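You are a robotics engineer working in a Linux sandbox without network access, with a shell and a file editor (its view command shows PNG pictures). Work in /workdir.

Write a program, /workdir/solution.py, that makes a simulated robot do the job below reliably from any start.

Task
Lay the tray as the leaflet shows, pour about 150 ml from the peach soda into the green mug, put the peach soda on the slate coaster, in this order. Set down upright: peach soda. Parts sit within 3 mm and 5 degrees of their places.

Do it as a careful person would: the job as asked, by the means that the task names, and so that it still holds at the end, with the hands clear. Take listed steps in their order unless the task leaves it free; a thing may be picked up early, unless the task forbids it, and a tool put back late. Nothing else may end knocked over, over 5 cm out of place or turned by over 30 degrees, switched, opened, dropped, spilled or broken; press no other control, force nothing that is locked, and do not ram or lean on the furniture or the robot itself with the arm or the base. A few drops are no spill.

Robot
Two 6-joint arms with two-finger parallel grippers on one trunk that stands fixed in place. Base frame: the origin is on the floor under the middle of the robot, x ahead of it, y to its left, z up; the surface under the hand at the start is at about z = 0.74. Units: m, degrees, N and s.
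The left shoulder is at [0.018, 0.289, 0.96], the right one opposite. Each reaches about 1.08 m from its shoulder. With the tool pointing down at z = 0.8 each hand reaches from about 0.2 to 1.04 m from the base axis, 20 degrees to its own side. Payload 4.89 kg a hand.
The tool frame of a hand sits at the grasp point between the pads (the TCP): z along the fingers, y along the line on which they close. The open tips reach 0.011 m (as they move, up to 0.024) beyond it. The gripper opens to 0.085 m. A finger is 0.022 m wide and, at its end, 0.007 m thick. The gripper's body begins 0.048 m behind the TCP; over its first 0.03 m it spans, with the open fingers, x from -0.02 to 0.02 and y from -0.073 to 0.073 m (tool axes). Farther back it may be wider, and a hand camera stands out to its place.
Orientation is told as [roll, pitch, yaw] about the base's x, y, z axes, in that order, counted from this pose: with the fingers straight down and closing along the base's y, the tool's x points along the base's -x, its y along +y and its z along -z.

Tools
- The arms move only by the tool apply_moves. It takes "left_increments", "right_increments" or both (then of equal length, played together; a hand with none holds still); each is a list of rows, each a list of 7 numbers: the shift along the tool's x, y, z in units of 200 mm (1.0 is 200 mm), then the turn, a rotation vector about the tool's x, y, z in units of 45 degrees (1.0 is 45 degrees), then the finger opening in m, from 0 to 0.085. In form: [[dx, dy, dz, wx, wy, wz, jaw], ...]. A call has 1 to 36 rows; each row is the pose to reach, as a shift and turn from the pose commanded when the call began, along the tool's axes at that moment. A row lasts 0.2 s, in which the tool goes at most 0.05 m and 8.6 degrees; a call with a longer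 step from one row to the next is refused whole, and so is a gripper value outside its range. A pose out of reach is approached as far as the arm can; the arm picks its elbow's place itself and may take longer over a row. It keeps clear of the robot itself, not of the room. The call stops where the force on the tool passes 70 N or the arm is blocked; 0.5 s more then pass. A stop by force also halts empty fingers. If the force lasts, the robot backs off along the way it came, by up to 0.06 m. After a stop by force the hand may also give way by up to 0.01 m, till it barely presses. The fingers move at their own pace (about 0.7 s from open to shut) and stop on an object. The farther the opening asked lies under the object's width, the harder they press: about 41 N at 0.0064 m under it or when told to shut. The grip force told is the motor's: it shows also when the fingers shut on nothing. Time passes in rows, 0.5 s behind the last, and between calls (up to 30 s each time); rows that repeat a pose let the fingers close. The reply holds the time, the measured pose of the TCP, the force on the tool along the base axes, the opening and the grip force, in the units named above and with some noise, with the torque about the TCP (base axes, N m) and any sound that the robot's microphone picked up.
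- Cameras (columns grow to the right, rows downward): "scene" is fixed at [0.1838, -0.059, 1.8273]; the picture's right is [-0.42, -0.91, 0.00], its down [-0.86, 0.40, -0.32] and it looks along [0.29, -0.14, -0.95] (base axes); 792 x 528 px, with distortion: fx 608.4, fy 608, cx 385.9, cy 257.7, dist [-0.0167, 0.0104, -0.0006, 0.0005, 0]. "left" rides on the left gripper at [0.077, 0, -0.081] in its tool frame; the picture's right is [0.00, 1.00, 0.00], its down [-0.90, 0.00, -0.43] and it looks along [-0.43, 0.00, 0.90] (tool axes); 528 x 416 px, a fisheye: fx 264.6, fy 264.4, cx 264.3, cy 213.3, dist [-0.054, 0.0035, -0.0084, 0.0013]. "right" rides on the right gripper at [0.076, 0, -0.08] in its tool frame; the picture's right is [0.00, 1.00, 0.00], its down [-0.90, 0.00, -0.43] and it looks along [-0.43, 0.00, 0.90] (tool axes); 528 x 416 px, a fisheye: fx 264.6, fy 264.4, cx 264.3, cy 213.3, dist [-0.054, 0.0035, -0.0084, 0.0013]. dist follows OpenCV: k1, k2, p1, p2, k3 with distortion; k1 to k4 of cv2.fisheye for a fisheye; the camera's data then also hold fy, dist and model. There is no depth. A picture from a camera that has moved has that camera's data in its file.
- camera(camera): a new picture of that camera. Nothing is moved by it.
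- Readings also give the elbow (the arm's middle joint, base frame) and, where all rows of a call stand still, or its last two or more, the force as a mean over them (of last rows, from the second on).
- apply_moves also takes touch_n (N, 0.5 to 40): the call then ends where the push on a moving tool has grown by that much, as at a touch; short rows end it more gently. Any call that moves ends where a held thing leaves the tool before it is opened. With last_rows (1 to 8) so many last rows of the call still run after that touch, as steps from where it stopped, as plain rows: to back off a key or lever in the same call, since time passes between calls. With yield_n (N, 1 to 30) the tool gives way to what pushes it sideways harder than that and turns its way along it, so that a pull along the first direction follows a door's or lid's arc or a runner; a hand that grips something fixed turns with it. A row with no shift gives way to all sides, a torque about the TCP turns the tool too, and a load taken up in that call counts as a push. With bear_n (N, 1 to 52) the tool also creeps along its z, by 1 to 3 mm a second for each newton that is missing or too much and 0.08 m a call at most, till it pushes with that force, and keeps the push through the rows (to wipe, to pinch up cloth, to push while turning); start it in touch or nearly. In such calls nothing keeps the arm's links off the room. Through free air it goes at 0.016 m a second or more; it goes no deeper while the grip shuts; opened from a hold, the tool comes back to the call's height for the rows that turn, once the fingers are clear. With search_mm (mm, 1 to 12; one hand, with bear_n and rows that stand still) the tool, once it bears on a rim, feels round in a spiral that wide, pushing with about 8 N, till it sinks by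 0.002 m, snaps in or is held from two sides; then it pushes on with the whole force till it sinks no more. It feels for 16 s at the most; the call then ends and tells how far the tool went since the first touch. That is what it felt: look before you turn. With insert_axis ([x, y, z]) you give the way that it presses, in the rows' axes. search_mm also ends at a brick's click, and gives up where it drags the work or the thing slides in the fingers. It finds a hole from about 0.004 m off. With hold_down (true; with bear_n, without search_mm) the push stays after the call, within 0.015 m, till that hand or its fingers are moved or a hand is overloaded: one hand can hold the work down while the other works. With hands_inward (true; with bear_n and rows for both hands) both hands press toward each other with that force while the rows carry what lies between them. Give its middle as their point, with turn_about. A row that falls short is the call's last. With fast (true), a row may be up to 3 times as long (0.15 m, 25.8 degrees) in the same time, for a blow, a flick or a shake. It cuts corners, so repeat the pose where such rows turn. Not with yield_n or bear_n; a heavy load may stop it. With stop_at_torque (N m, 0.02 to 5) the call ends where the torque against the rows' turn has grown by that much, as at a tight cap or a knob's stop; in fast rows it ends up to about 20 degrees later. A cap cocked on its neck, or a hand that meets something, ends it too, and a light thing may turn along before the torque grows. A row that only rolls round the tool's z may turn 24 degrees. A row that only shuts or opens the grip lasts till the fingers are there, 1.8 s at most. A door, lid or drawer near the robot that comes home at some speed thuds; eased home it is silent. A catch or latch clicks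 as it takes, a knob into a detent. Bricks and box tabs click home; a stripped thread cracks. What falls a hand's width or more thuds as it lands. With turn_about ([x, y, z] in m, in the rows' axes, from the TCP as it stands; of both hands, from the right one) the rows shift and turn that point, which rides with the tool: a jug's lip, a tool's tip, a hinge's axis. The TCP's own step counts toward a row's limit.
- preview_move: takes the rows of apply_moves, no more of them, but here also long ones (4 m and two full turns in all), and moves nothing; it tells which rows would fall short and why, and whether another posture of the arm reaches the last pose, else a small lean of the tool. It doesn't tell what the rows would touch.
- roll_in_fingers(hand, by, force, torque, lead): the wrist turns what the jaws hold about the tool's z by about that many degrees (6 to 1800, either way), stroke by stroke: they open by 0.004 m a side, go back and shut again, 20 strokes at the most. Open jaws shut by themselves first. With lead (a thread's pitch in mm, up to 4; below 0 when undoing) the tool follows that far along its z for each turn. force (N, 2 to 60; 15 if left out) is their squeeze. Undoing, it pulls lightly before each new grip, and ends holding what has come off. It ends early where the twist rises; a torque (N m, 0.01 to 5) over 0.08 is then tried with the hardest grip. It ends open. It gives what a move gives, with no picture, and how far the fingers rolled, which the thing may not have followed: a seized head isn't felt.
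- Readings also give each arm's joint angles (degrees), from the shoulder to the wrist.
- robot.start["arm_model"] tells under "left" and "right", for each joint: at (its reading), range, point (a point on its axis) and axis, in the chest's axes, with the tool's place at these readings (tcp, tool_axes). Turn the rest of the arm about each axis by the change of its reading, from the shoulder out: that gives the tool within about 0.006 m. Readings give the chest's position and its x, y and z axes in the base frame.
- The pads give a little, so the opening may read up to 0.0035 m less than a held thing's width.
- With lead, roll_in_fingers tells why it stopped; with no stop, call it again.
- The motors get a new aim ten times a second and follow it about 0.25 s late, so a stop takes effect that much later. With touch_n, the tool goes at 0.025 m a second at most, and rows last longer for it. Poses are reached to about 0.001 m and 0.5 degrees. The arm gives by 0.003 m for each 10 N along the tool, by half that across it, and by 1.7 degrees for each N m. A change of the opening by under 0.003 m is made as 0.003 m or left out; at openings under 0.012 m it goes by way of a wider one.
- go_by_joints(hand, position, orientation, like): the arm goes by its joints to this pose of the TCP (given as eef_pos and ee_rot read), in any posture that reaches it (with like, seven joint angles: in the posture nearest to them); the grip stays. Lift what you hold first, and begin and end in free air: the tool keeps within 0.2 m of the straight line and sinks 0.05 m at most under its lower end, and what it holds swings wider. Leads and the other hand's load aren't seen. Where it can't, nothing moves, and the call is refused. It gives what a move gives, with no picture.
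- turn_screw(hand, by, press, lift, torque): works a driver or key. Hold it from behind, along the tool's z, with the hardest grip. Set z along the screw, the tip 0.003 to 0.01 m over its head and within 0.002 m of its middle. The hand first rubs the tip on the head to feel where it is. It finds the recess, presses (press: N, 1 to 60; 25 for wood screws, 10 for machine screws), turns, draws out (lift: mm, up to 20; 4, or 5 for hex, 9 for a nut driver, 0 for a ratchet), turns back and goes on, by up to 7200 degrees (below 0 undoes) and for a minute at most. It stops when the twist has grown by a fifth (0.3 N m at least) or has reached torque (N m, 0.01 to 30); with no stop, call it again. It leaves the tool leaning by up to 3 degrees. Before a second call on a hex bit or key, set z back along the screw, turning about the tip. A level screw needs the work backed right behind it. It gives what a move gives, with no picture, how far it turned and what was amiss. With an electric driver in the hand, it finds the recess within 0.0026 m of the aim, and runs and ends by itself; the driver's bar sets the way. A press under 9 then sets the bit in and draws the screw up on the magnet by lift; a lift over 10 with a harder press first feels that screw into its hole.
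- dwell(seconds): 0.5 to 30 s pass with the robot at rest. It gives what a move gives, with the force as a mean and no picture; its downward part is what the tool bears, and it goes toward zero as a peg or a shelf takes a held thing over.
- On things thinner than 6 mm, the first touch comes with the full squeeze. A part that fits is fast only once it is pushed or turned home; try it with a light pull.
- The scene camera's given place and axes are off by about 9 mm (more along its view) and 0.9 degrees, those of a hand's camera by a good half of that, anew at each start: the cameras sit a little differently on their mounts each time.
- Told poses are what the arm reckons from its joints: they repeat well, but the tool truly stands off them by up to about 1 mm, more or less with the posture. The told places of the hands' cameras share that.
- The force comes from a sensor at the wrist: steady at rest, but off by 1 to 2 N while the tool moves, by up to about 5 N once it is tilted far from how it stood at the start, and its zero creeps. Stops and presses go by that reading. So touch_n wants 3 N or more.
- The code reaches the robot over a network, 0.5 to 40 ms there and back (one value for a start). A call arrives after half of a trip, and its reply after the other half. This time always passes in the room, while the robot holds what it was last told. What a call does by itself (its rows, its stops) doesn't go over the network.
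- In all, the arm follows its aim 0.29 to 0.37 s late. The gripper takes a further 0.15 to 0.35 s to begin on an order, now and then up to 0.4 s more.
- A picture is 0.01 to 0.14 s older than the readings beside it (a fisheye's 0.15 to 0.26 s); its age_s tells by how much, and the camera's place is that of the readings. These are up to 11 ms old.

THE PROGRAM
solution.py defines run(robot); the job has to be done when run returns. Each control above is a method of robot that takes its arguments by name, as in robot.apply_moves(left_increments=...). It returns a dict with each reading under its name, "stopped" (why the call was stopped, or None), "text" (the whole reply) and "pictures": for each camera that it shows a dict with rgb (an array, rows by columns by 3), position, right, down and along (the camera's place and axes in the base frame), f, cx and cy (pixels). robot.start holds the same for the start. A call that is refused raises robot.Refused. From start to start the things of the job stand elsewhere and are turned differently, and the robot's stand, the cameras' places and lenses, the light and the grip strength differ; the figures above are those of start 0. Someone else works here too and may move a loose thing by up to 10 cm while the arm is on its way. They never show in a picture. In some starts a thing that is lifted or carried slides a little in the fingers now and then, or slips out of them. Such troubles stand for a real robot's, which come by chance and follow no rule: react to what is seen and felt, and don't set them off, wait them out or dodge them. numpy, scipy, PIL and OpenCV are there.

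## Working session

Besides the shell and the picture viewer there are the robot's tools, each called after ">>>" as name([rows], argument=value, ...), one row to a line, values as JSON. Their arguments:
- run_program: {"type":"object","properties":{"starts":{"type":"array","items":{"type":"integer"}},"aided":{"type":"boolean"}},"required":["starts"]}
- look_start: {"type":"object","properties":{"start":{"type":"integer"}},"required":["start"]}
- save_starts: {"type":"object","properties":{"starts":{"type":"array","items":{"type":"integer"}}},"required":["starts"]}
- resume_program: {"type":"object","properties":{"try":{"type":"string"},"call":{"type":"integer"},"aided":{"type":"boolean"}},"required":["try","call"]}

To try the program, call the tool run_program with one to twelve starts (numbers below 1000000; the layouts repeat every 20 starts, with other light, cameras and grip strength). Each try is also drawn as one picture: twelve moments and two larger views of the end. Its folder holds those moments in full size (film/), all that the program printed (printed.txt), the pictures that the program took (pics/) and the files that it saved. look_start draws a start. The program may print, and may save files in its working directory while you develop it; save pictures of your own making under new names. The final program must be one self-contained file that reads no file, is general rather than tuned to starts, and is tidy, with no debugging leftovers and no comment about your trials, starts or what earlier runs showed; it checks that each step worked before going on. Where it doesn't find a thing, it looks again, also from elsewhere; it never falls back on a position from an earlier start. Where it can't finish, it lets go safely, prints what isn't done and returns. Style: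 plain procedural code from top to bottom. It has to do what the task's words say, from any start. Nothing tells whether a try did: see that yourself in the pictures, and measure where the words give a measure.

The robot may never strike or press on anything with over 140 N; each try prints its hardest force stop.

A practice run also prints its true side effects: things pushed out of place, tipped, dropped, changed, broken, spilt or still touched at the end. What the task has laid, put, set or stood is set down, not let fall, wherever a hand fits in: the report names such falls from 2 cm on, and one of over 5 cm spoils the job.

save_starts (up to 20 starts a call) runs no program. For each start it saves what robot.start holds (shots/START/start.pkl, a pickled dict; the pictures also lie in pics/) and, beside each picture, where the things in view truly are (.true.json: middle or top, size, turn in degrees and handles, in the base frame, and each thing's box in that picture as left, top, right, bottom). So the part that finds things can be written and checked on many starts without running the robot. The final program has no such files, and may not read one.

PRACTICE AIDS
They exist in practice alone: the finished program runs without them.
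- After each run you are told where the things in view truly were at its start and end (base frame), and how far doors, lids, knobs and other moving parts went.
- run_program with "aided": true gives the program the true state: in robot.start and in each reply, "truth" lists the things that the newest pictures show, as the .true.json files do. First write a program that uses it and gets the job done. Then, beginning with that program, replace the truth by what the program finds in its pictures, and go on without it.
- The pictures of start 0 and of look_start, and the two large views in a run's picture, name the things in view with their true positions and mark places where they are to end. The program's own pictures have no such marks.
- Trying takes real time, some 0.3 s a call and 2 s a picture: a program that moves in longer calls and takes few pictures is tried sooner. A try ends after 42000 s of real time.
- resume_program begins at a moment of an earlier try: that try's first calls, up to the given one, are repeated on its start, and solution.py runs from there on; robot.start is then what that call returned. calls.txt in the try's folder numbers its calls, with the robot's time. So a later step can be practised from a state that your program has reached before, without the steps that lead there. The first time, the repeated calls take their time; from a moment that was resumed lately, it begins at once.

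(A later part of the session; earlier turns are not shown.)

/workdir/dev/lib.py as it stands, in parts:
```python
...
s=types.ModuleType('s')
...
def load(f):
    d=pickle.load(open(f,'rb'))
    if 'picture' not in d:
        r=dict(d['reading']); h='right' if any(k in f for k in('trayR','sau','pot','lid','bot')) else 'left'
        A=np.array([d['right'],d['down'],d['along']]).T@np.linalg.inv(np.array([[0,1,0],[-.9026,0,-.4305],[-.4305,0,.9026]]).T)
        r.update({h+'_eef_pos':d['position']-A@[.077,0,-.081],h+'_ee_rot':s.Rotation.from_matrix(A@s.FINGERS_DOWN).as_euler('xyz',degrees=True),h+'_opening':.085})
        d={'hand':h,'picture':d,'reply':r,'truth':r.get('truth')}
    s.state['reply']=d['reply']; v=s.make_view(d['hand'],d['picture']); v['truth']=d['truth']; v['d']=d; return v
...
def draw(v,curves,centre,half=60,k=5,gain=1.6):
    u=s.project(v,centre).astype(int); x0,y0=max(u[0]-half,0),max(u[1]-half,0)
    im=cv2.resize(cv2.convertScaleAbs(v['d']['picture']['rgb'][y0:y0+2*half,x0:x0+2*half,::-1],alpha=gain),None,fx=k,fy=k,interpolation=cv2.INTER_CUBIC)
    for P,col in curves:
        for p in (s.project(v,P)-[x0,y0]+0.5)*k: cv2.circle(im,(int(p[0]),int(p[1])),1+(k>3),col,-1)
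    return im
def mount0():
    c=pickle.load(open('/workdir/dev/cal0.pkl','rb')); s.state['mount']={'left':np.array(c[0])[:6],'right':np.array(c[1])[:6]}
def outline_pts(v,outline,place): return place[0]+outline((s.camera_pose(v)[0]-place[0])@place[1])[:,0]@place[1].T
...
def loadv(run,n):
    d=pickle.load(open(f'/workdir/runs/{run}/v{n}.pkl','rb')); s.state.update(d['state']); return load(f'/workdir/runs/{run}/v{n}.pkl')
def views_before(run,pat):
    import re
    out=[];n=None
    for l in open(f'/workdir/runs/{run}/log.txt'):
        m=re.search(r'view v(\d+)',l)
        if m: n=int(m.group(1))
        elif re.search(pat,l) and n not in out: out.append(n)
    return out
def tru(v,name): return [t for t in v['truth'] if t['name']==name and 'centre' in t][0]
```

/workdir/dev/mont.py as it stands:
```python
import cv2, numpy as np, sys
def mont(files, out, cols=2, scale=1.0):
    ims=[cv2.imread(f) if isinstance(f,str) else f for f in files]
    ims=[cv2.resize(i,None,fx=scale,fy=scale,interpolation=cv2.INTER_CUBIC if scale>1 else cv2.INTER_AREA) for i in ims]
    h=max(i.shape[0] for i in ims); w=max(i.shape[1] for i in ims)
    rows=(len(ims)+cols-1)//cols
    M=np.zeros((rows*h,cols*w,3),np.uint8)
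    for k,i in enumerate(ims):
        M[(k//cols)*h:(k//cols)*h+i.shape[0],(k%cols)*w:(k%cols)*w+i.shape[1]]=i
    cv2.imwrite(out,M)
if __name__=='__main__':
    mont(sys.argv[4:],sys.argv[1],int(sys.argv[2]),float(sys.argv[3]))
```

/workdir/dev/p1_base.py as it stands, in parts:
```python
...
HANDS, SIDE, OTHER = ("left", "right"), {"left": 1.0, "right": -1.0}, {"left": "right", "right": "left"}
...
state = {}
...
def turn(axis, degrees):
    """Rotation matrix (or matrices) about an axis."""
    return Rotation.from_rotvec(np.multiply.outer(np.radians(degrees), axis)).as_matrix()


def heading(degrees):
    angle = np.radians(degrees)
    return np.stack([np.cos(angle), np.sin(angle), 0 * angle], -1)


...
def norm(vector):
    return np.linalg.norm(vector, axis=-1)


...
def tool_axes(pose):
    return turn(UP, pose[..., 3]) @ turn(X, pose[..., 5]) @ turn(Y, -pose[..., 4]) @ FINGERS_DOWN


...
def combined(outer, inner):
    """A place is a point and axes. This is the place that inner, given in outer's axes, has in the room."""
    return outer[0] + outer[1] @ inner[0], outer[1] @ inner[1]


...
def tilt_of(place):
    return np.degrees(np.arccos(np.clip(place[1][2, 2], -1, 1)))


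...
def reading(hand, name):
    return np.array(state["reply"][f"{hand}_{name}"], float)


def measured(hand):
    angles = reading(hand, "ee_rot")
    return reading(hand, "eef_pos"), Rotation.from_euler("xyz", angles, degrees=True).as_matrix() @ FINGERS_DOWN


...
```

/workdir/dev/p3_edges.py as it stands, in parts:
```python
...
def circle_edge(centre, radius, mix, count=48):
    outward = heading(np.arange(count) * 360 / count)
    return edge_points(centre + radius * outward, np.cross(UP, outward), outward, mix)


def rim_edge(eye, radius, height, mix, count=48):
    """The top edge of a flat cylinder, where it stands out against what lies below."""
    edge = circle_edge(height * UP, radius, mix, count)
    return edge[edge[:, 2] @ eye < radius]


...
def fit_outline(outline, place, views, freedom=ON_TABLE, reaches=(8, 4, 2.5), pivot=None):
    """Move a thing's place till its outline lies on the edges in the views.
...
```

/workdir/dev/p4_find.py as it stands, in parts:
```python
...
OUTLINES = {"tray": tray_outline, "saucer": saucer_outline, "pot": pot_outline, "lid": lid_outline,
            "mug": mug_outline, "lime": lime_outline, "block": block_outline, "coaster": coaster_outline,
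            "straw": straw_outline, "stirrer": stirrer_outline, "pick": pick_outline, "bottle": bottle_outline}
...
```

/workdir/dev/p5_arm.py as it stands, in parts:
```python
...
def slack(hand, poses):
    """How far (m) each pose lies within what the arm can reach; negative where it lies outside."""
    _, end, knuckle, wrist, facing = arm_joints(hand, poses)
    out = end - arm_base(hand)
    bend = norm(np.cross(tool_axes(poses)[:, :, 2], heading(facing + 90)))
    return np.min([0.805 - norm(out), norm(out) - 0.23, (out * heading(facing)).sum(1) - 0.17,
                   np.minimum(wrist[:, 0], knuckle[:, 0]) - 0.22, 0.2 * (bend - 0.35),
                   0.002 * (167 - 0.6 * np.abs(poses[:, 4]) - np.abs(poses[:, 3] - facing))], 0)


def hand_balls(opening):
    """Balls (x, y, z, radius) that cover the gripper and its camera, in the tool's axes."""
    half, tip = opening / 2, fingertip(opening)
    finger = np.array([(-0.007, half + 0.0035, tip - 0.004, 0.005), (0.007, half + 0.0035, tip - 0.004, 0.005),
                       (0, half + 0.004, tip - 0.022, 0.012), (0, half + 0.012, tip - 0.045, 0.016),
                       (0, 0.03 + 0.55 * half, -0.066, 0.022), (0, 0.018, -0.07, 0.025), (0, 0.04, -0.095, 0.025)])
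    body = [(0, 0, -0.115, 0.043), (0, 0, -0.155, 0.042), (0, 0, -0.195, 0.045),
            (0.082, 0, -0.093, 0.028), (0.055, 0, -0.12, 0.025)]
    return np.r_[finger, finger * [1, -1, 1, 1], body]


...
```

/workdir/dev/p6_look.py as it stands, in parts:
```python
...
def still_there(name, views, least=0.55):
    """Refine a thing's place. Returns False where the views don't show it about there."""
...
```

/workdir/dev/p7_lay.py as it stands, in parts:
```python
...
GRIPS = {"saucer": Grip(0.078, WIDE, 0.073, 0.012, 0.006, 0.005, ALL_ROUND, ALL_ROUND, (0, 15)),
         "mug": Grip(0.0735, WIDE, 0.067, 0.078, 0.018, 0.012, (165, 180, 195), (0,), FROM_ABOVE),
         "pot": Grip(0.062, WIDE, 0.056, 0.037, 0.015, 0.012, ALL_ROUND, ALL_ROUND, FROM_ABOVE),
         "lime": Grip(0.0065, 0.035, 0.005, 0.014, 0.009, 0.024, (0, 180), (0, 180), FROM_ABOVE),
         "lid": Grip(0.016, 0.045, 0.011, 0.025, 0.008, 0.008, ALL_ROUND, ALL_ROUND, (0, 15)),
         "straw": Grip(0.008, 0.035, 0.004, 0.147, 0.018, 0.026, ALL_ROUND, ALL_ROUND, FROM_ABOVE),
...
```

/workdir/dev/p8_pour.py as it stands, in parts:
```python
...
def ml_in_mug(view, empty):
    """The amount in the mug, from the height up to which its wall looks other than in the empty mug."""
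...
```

```bash
cd /workdir/dev; python3 - <<'EOF'
t=open('p5_arm.py').read()
old=t[t.index("    bend = norm(np.cross"):t.index("def hand_balls")]
new='''    fold = SIDE[hand] * (tool_axes(poses)[:, :, 2] * heading(facing + 90)).sum(1)
    return np.min([0.805 - norm(out), norm(out) - 0.23, (out * heading(facing)).sum(1) - 0.17,
                   np.minimum(wrist[:, 0], knuckle[:, 0]) - 0.22, 0.3 * (0.79 - fold), 0.4 * (0.935 + fold),
                   0.002 * (167 - 0.6 * np.abs(poses[:, 4]) - np.abs(poses[:, 3] - facing))], 0)


'''
open('p5_arm.py','w').write(t.replace(old,new))
EOF
cat t_plan.py | head -50; cat > t_load.py <<'EOF'
import sys; sys.path.insert(0,'/workdir/dev')
from lib import *
NM={'saucer':'cork saucer','pot':'olive pot','lid':'olive pot lid','mug':'green mug','lime':'lime slice','bottle':'peach soda','straw':'steel straw','stirrer':'stirrer','pick':'olive pick'}
MID={'saucer':(0,0,.008),'pot':(0,0,.025),'lid':(0,0,.016),'mug':(.0175,0,.044),'lime':(0,0,0),'bottle':(0,0,.107),'straw':(0,0,.08),'stirrer':(0,0,.0705),'pick':(0,0,.0465)}
ims=[]
for kind in sys.argv[1:]:
  for r in range(41,49):
    r=f'009_start{r}'
    for n in views_before(r,'load .*'+kind)[:1]:
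        v=loadv(r,n); hand=v['hand']; name,held=s.state['load'][hand]; tool=s.measured(hand); place=s.combined(tool,held); z=np.zeros(3)
        c=place[0]+place[1]@MID[kind]; t=min([t for t in v['truth'] if t['name']==NM[kind]],key=lambda t:s.norm(t['centre']-c))
        F=np.array([np.r_[.003*s.UP,z],np.r_[.0003*tool[1][:,1],z],np.r_[z,.02*tool[1][:,1]*(kind!='lime')],np.r_[z,.03*s.UP*(kind=='mug')]]).T
        try: f,q=s.fit_outline(s.OUTLINES[kind],place,[v],F,pivot=place[0]+s.GRIPS[kind].height*place[1][:,2])
        except Exception as e: f,q=place,0
        print(r,kind,'true-pred',(t['centre']-c)*1000,'fit-pred',(f[0]+f[1]@MID[kind]-c)*1000,'tilt',round(s.tilt_of(f),1),t['tilt'],'q',round(q,2))
        if r[-1] in '2468': ims.append(cv2.resize(draw(v,[(outline_pts(v,s.OUTLINES[kind],f),(0,255,0))],tool[0]+.03*tool[1][:,2],half=100,k=2),(380,380)))
mont(ims,'/tmp/a.png',4,1.0)
EOF
OMP_NUM_THREADS=1 python3 t_load.py saucer mug pot lid lime;OMP_NUM_THREADS=1 python3 t_load.py lid straw stirrer pick >/dev/null
```

```text
# offline kinematic dry run of the planner on true places of all layouts
from lib import *
import json,time
NM={'pot':'olive pot','lid':'olive pot lid','mug':'green mug','lime':'lime slice','block':'straw block','coaster':'slate coaster','bottle':'peach soda','tray':'drinks tray','straw':'steel straw','stirrer':'stirrer','pick':'olive pick','leaflet':'leaflet'}
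def setpose(h,p): s.state['reply'].update({h+'_eef_pos':p[:3],h+'_ee_rot':s.Rotation.from_matrix(s.tool_axes(p)@s.FINGERS_DOWN).as_euler('xyz',degrees=True)})
def trav(h,p):
    r=s.route(h,s.current_pose(h),p); setpose(h,p); return f"{r[0][2]*100:.0f}"+'v'*(len(r)>3)
for d in sorted(glob.glob('../runs/00[56]_*'))[int(sys.argv[1])::2]:
    T=truths([load(f'{d}/{h}{k}.pkl') for k in range(4) for h in s.HANDS]); th={}
    for k,n in NM.items():
        t=[t for t in T if t['name']==n][0]; c=np.array(t['centre']); y=t['yaw']
        if k=='mug': c-=.0175*s.heading(y)
        if k in('leaflet','block','tray'): y+=90
        if k=='leaflet': c+=s.turn(s.UP,y)@[-0.064,-0.151,0]
        if k!='lime': c[2]=t['foot_top_z'][0]
        th[k]=(c,s.turn(s.UP,y if k in('mug','lime','leaflet','block','tray') else 0))
    th['right saucer'],th['left saucer']=[(np.r_[t['centre'][:2],.74],np.eye(3)) for t in sorted([t for t in load(f'{d}/right0.pkl')['truth'] if 'saucer' in t['name']],key=lambda t:t['centre'][1])]
    s.state.update(things=th,load={},taken=set(),laid=set(),jaw=dict.fromkeys(s.HANDS,.085),reply={})
    for h in s.HANDS: setpose(h,s.parking(h))
    line=d[-2:]; t0=time.time()
    try:
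      for n in ["left saucer","right saucer","mug","pot","lime","lid","straw","stirrer","pick","bottle"]:
        h,lean,yaw=s.plan_grip(n,[]); g=s.GRIPS[s.kind_of(n)]; trav(s.OTHER[h],s.parking(s.OTHER[h]))
        p=s.grip_poses(h,n,th[n],[yaw],lean)[0]; c1=s.grip_costs(h,n,th[n],lean,s.seats_of(n))[yaw//15]
        trav(h,s.shifted(p,s.way_out(n,p))); setpose(h,p); s.state['load'][h]=n,s.between_pads(h,n); s.state['jaw'][h]=g.tight; setpose(h,s.shifted(p,(.02+g.seat)*s.UP))
        x=''
        if n=='bottle':
            y=s.pouring_yaw(h); x=f" pour {y:.0f} z"+trav(h,s.pouring_poses(h,y,[0])[0]); s.look_from=lambda hh,pp:trav(hh,pp)+str((pp[:3]-th['mug'][0])*100)
            x+=' w'+s.watch(s.OTHER[h],th['mug'][0]+.088*s.UP,s.pouring_poses(h,y,s.LIP_TILTS))
        q=s.pose_for(h,s.goal_of(n),s.best_yaw(h,s.goal_of(n))); c2=s.awkwardness(h,q[None],g.wide,s.seats_of(n),s.way_out(n,q[None]))[0]
        z=trav(h,s.shifted(q,(g.seat+.025)*s.UP)); th[n]=s.goal_of(n); s.state['load'].pop(h); setpose(h,s.shifted(q,s.way_out(n,q)))
        if n=='bottle' or lean or max(c1,c2)>3: line+=f" | {n[:4]} {h[0]}{lean} {p[3]:.0f}>{q[3]:.0f} c{c1:.0f},{c2:.0f} z{z}{x}"
    except RuntimeError as e: line+=f' FAIL {n} {e}'
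    print(line,f'{time.time()-t0:.0f}s')
009_start41 saucer true-pred [-0.46  0.13 -0.5 ] fit-pred [-0.14  0.33 -0.61] tilt 1.0 0 q 0.53
009_start42 saucer true-pred [-0.28 -0.32 -0.2 ] fit-pred [-0.01  0.06 -0.12] tilt 0.3 0 q 0.78
009_start43 saucer true-pred [-0.64  0.77  0.4 ] fit-pred [0.1  0.18 0.35] tilt 0.4 1 q 0.75
009_start44 saucer true-pred [-0.52  0.04 -0.3 ] fit-pred [0.21 0.31 0.1 ] tilt 0.2 0 q 0.69
009_start45 saucer true-pred [ 0.03 -0.05 -0.2 ] fit-pred [-0.11 -0.22  0.6 ] tilt 0.4 0 q 0.78
009_start46 saucer true-pred [ 0.33 -0.14  0.1 ] fit-pred [ 0.03  0.01 -0.33] tilt 0.4 0 q 0.72
009_start47 saucer true-pred [-0.96  0.35 -0.6 ] fit-pred [ 0.3   0.43 -0.34] tilt 0.5 0 q 0.67
009_start48 saucer true-pred [-0.3  -0.11 -0.11] fit-pred [ 0.1   0.08 -0.11] tilt 1.1 0 q 0.75
009_start41 mug true-pred [-0.47  1.69  0.45] fit-pred [0.84 0.07 0.51] tilt 0.2 0 q 0.8
009_start42 mug true-pred [-0.61  0.9  -0.27] fit-pred [-0.55 -0.12  0.58] tilt 0.4 0 q 0.61
009_start43 mug true-pred [-0.01  0.01  0.32] fit-pred [0.68 0.34 1.04] tilt 0.4 0 q 0.5
009_start44 mug true-pred [ 0.59  1.23 -0.59] fit-pred [-0.19 -0.82 -1.12] tilt 1.4 0 q 0.62
009_start45 mug true-pred [0.18 0.16 0.07] fit-pred [0.21 0.88 2.72] tilt 1.8 0 q 0.76
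009_start46 mug true-pred [-0.51 -0.77 -5.14] fit-pred [-0.18 -0.9  -4.18] tilt 1.9 2 q 0.68
009_start47 mug true-pred [0.54 2.37 0.32] fit-pred [0.68 1.19 0.4 ] tilt 2.4 0 q 0.52
009_start48 mug true-pred [-1.05 -0.67 -0.07] fit-pred [0.12 0.1  0.56] tilt 0.3 0 q 0.62
009_start41 pot true-pred [-1.76  0.92  0.2 ] fit-pred [0.24 0.23 0.3 ] tilt 0.2 0 q 0.97
009_start42 pot true-pred [-0.36 -0.74  0.2 ] fit-pred [0.2  0.09 0.15] tilt 0.9 0 q 1.0
009_start43 pot true-pred [-0.11  0.09  0.2 ] fit-pred [0.19 0.18 0.69] tilt 0.3 0 q 1.0
009_start44 pot true-pred [0.07 1.29 0.2 ] fit-pred [-0.09  0.37  0.58] tilt 0.6 0 q 0.87
009_start45 pot true-pred [-0.23 -0.38 -0.5 ] fit-pred [ 0.1   0.21 -0.35] tilt 1.3 0 q 0.97
009_start46 pot true-pred [ 0.77 -1.01  0.3 ] fit-pred [ 0.12 -0.02  0.82] tilt 0.6 0 q 0.97
009_start47 pot true-pred [-0.3   0.21 -0.4 ] fit-pred [0.07 0.18 0.54] tilt 0.6 0 q 1.0
009_start48 pot true-pred [-0.64 -0.44  0.3 ] fit-pred [0.32 0.19 0.34] tilt 0.8 1 q 0.94
009_start41 lid true-pred [-1.74  1.52  0.4 ] fit-pred [0.1  0.21 2.62] tilt 0.2 0 q 0.61
009_start42 lid true-pred [-1.1  -0.83 -0.  ] fit-pred [-0.06 -0.19  0.92] tilt 1.2 0 q 0.89
009_start43 lid true-pred [-1.08  0.07  0.  ] fit-pred [-0.13  0.29 -0.45] tilt 0.3 0 q 0.79
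009_start44 lid true-pred [-1.41  0.2  -0.1 ] fit-pred [-0.18  0.21  0.36] tilt 0.5 0 q 0.61
009_start45 lid true-pred [-1.52 -0.86  0.4 ] fit-pred [-0.19 -0.02  1.41] tilt 1.2 0 q 0.74
009_start46 lid true-pred [-1.49 -1.16  0.4 ] fit-pred [ 0.03  0.02 -1.01] tilt 0.3 1 q 0.81
009_start47 lid true-pred [-1.58 -0.07  0.3 ] fit-pred [-0.05  0.36 -0.24] tilt 0.3 0 q 0.37
009_start48 lid true-pred [-0.48 -0.23  0.2 ] fit-pred [0.03 0.02 2.41] tilt 0.3 0 q 0.56
009_start41 lime true-pred [-2.21  0.15  0.  ] fit-pred [-0.   -0.28  0.91] tilt 0.4 0 q 0.47
009_start42 lime true-pred [-0.18 -0.45 -0.  ] fit-pred [-0.   -0.25  0.73] tilt 0.3 0 q 0.93
009_start43 lime true-pred [-1.27 -0.5   0.4 ] fit-pred [0.   0.39 0.51] tilt 0.2 0 q 0.94
009_start44 lime true-pred [-0.21  0.35 -4.6 ] fit-pred [-0.    0.28 -2.96] tilt 0.4 1 q 0.24
009_start45 lime true-pred [-0.99  0.15  0.2 ] fit-pred [-0.   -0.1   0.54] tilt 0.2 0 q 0.93
009_start46 lime true-pred [ 0.62 -0.8   0.4 ] fit-pred [0.   0.09 2.23] tilt 0.1 0 q 0.88
009_start47 lime true-pred [ 0.04 -0.55  0.7 ] fit-pred [0.   0.   1.85] tilt 0.1 0 q 0.21
009_start48 lime true-pred [-0.98 -0.1   0.5 ] fit-pred [-0.    0.44  0.1 ] tilt 0.2 1 q 0.33
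```

View /tmp/a.png

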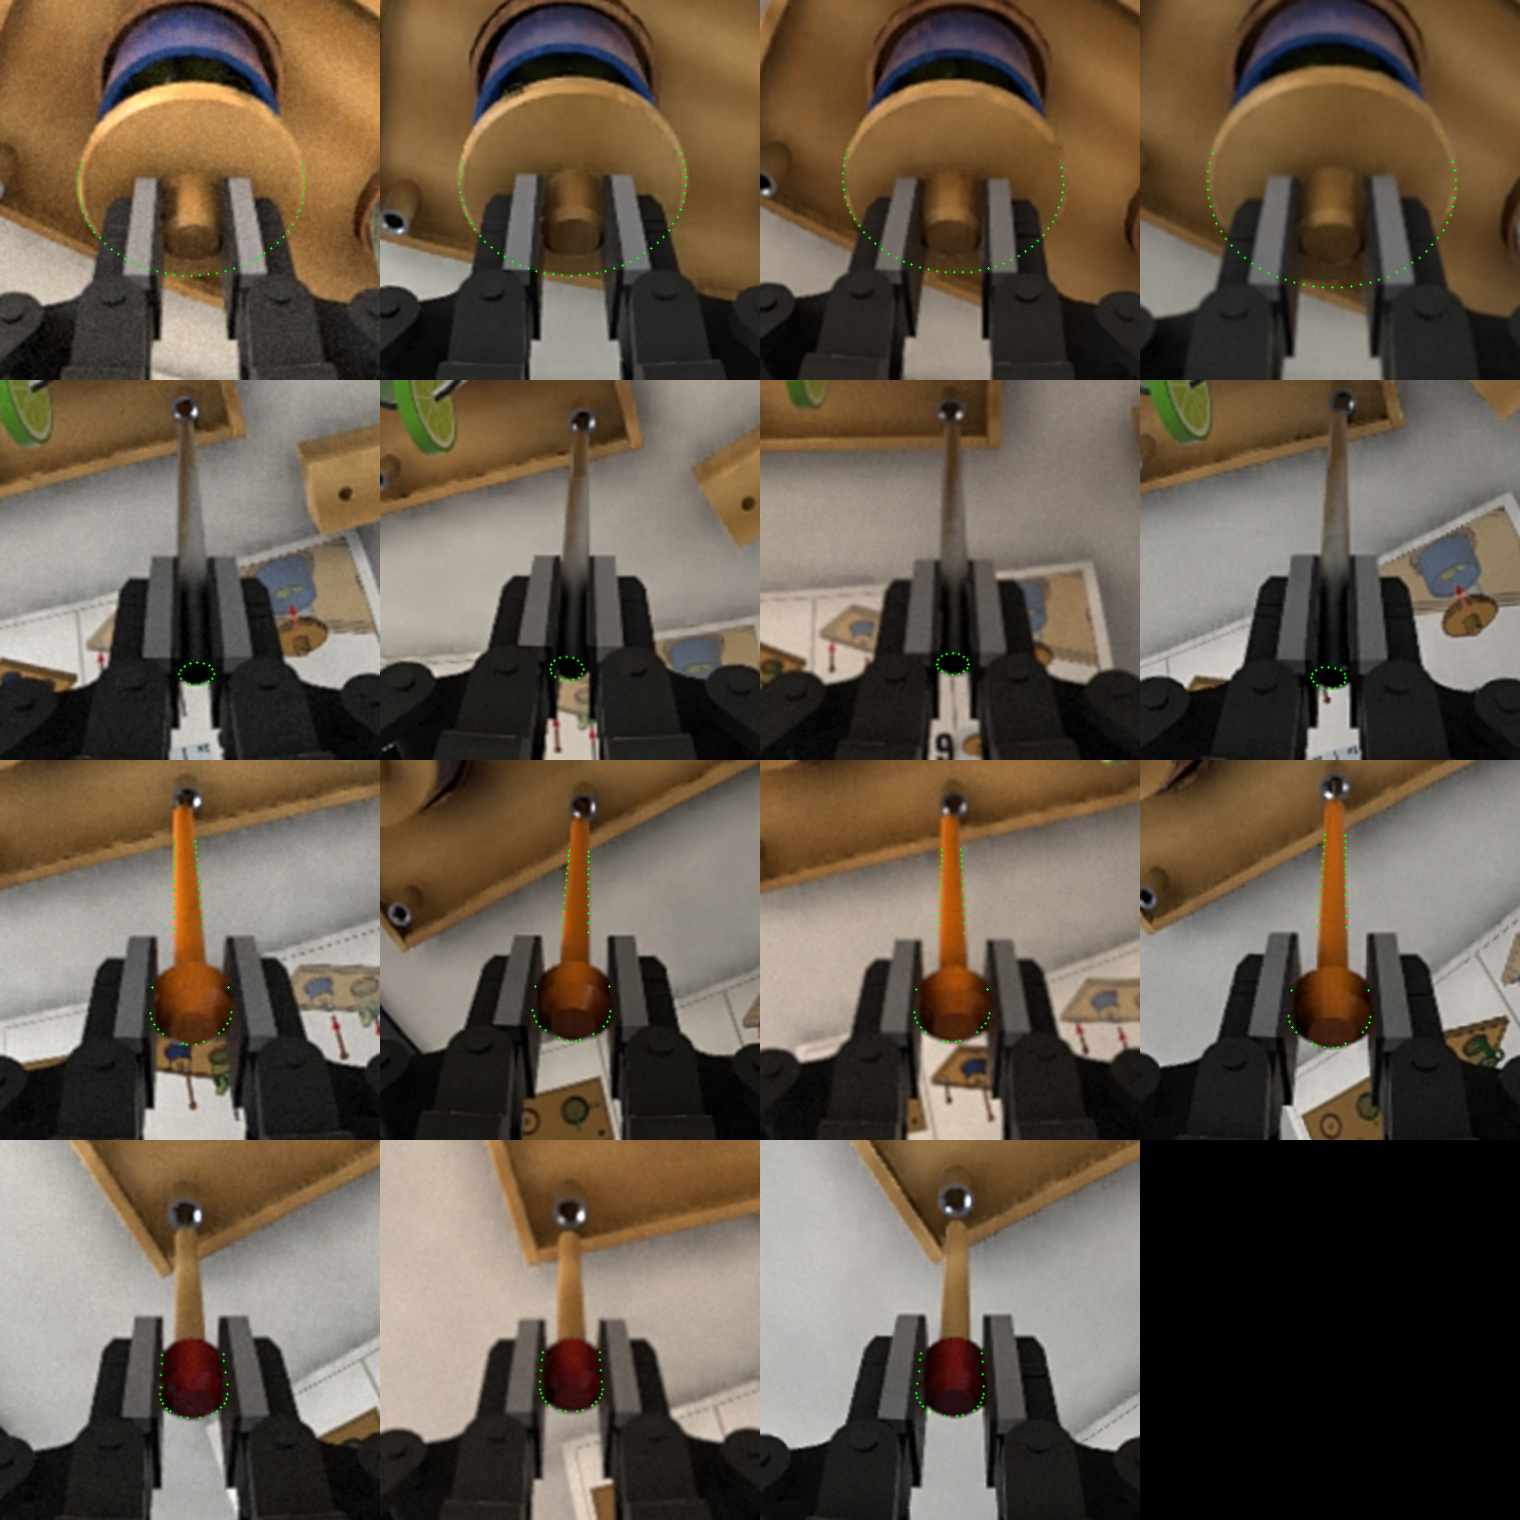

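```bash
cd /workdir/dev; cat > /tmp/b.py <<'EOF'
import sys; sys.path.insert(0,'/workdir/dev')
from lib import *
def mk(r,top,bot,mix):
    def o(eye):
        low=s.circle_edge(bot*s.UP,r,mix,72)
        return np.r_[s.rim_edge(eye,r,top,s.ANY,72),low[low[:,2]@eye>r]]
    return o
for cfg in ((.0307,.0124,.008,s.WARM),(.031,.013,.008,s.WARM),(.031,.014,.008,s.WARM),(.031,.013,.009,s.WARM)):
  o=mk(*cfg);E=[];H=[]
  for r in range(41,49):
    r=f'009_start{r}'; ns=views_before(r,'there lid')[:3]; e=[]
    v=loadv(r,ns[2]); off=s.fit_outline(s.tray_outline,s.state['things']['tray'],[v])[0][0]-tru(v,'drinks tray')['centre']
    for n in ns:
        v=loadv(r,n); t=tru(v,'olive pot lid'); P=(np.array(t['centre'])-[0,0,.016],np.eye(3))
        f,q=s.fit_outline(o,P,[v],s.ON_TABLE/5); e+=[*(((f[0]-P[0]-off)@v['tool'][1])[:2]*1000),q]
    v=loadv(r,views_before(r,'load lid')[0]); place=s.combined(v['tool'],s.state['load'][v['hand']][1])
    f,q=s.fit_outline(o,place,[v],np.diag([0,0,.003,0,0,0])); e+=[(f[0]-place[0])[2]*1000,q]
    E.append(e)
  print(cfg[:3]); print(np.array(E)) if cfg[1]==.013 and cfg[2]==.008 else 0; print('med',np.median(E,0))
EOF
OMP_NUM_THREADS=1 python3 /tmp/b.py; ls ../runs/008_start0/*.pkl | xargs -n1 basename | tr '\n' ' '; cat > /tmp/c.py <<'EOF'
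import sys; sys.path.insert(0,'/workdir/dev')
from lib import *
mount0(); D='/workdir/runs/008_start0/'
e=load(D+'l60.pkl'); t=tru(e,'green mug'); s.state.update(things={'mug':(np.array(t['centre'])-.0175*s.heading(t['yaw'])-[0,0,.044],s.turn(s.UP,t['yaw']))},laid=set(),taken=set())
print(s.still_there('mug',[e],.4))
for f in sorted(glob.glob(D+'l*.pkl'),key=os.path.getmtime):
    v=load(f); print(os.path.basename(f),v['d']['reply']['t'],round(s.ml_in_mug(v,e),1),end='; ')
EOF
OMP_NUM_THREADS=1 python3 /tmp/c.py
```

```text
(0.0307, 0.0124, 0.008)
med [-0.58  0.35  0.88 -0.86  0.26  0.87 -0.16 -0.03  0.92 -2.97  0.53]
(0.031, 0.013, 0.008)
[[-0.76  0.49  0.78 -0.86  0.71  0.9   0.06  0.3   0.85  0.12  0.57]
 [-0.61  0.73  0.97 -0.31  0.52  0.94 -0.8  -0.35  0.9  -1.14  0.67]
 [-0.51  0.31  0.99 -0.77  0.19  1.    0.18  0.11  0.99 -1.18  0.44]
 [ 0.15 -0.45  0.9   0.04 -0.33  0.94 -0.51 -0.33  0.89 -2.09  0.58]
 [-0.51 -0.    0.96 -0.69  0.17  0.99 -0.15 -0.06  0.88 -0.94  0.53]
 [-0.64  0.01  0.99 -1.06  0.02  1.   -0.21 -0.1   0.92 -2.56  0.59]
 [-0.89  0.79  0.93 -0.72  0.42  0.94  2.04  0.07  0.42 -2.02  0.42]
 [-0.28  0.17  0.94 -0.59  0.14  0.97  1.18  0.48  0.89 -2.94  0.56]]
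med [-0.56  0.24  0.95 -0.7   0.18  0.96 -0.05  0.    0.89 -1.6   0.56]
(0.031, 0.014, 0.008)
med [-0.28  0.24  0.96 -0.38  0.2   0.93  0.22  0.04  0.88 -1.93  0.61]
(0.031, 0.013, 0.009)
med [-0.45  0.19  0.94 -0.57  0.14  0.97  0.1   0.    0.89 -2.64  0.5 ]
b_done.pkl b_high.pkl b_lift.pkl b_pre.pkl b_shut.pkl l0.pkl l50.pkl l55.pkl l60.pkl l64.pkl l68.pkl l71.pkl l74.pkl l76.pkl l78.pkl l80.pkl l82.pkl l84.pkl l86.pkl m0.pkl m1.pkl m2.pkl True
l0.pkl 259.2 0.0; l50.pkl 285.1 0.0; l55.pkl 291.0 0.0; l60.pkl 297.0 0.0; l64.pkl 303.0 0.0; l68.pkl 309.0 0.0; l71.pkl 314.8 0.0; l74.pkl 320.6 0.0; l76.pkl 326.4 0.0; l78.pkl 332.2 0.0; l80.pkl 338.0 13.9; l82.pkl 343.7 38.3; l84.pkl 349.5 83.1; l86.pkl 355.3 114.4; 
```

```bash
cd /workdir/dev; cat > /tmp/c.py <<'EOF'
import sys; sys.path.insert(0,'/workdir/dev')
from lib import *
ims=[]
for r in range(41,49):
    r=f'009_start{r}'; o=[]
    for k in ('lime','straw'):
        for n in views_before(r,'load '+k)[:1]:
            v=loadv(r,n); o+=[k,s.reading(v['hand'],'opening')*1000,s.reading(v['hand'],'grip_force')]
            if k=='lime':
                P=s.combined(v['tool'],s.state['load'][v['hand']][1]); ims.append(draw(v,[(outline_pts(v,s.lime_outline,P),(0,0,255))],P[0],half=60,k=3))
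    print(r,*o)
mont(ims,'/tmp/a.png',4,1.0)
EOF
OMP_NUM_THREADS=1 python3 /tmp/c.py; for s in 41 43 47; do grep -B1 'RES lime ' ../runs/011_start$s/log.txt | grep jaw | awk '{printf "%s>%s(%sN) ", $4,$5,$7}'; echo; done
```

```text
009_start41 lime 5.3 14.2 straw 7.9 6.6
009_start42 lime 6.4 7.6 straw 8.0 31.6
009_start43 lime 6.6 4.3 straw 7.7 5.8
009_start44 lime 6.7 3.3 straw 7.9 20.8
009_start45 lime 6.3 6.8 straw 7.7 27.3
009_start46 lime 6.8999999999999995 3.5 straw 7.6 26.0
009_start47 lime 3.2 24.2
009_start48 lime 6.8 5.6 straw 8.0 23.6
7.0>6.7(0.3N) 6.5>6.7(1.5N) 6.5>7.7(0.1N) 6.5>6.7(0.7N) 6.0>6.7(1.8N) 6.0>6.7(1.9N) 6.0>6.7(2.5N) 5.5>6.7(3.7N) 5.5>6.7(3.3N) 5.0>6.7(3.2N) 5.0>6.7(3.0N) 5.0>6.7(3.1N) 
7.0>6.6(1.1N) 6.5>6.6(1.6N) 6.5>6.6(2.2N) 6.5>7.3(0.1N) 6.0>6.6(0.4N) 6.0>6.6(0.9N) 6.0>6.6(2.2N) 5.5>6.6(3.1N) 5.5>6.6(3.0N) 5.0>5.3(16.7N) 5.0>5.6(3.2N) 5.0>5.6(3.1N) 
7.0>7.2(0.1N) 6.5>6.8(0.8N) 6.5>6.8(3.6N) 6.5>7.2(0.1N) 6.0>6.8(1.6N) 6.0>6.8(3.2N) 6.0>6.8(0.3N) 5.5>4.0(24.6N) 5.5>6.1(0.1N) 5.0>6.1(0.2N) 5.0>6.1(0.1N) 5.0>5.8(0.1N) 
```

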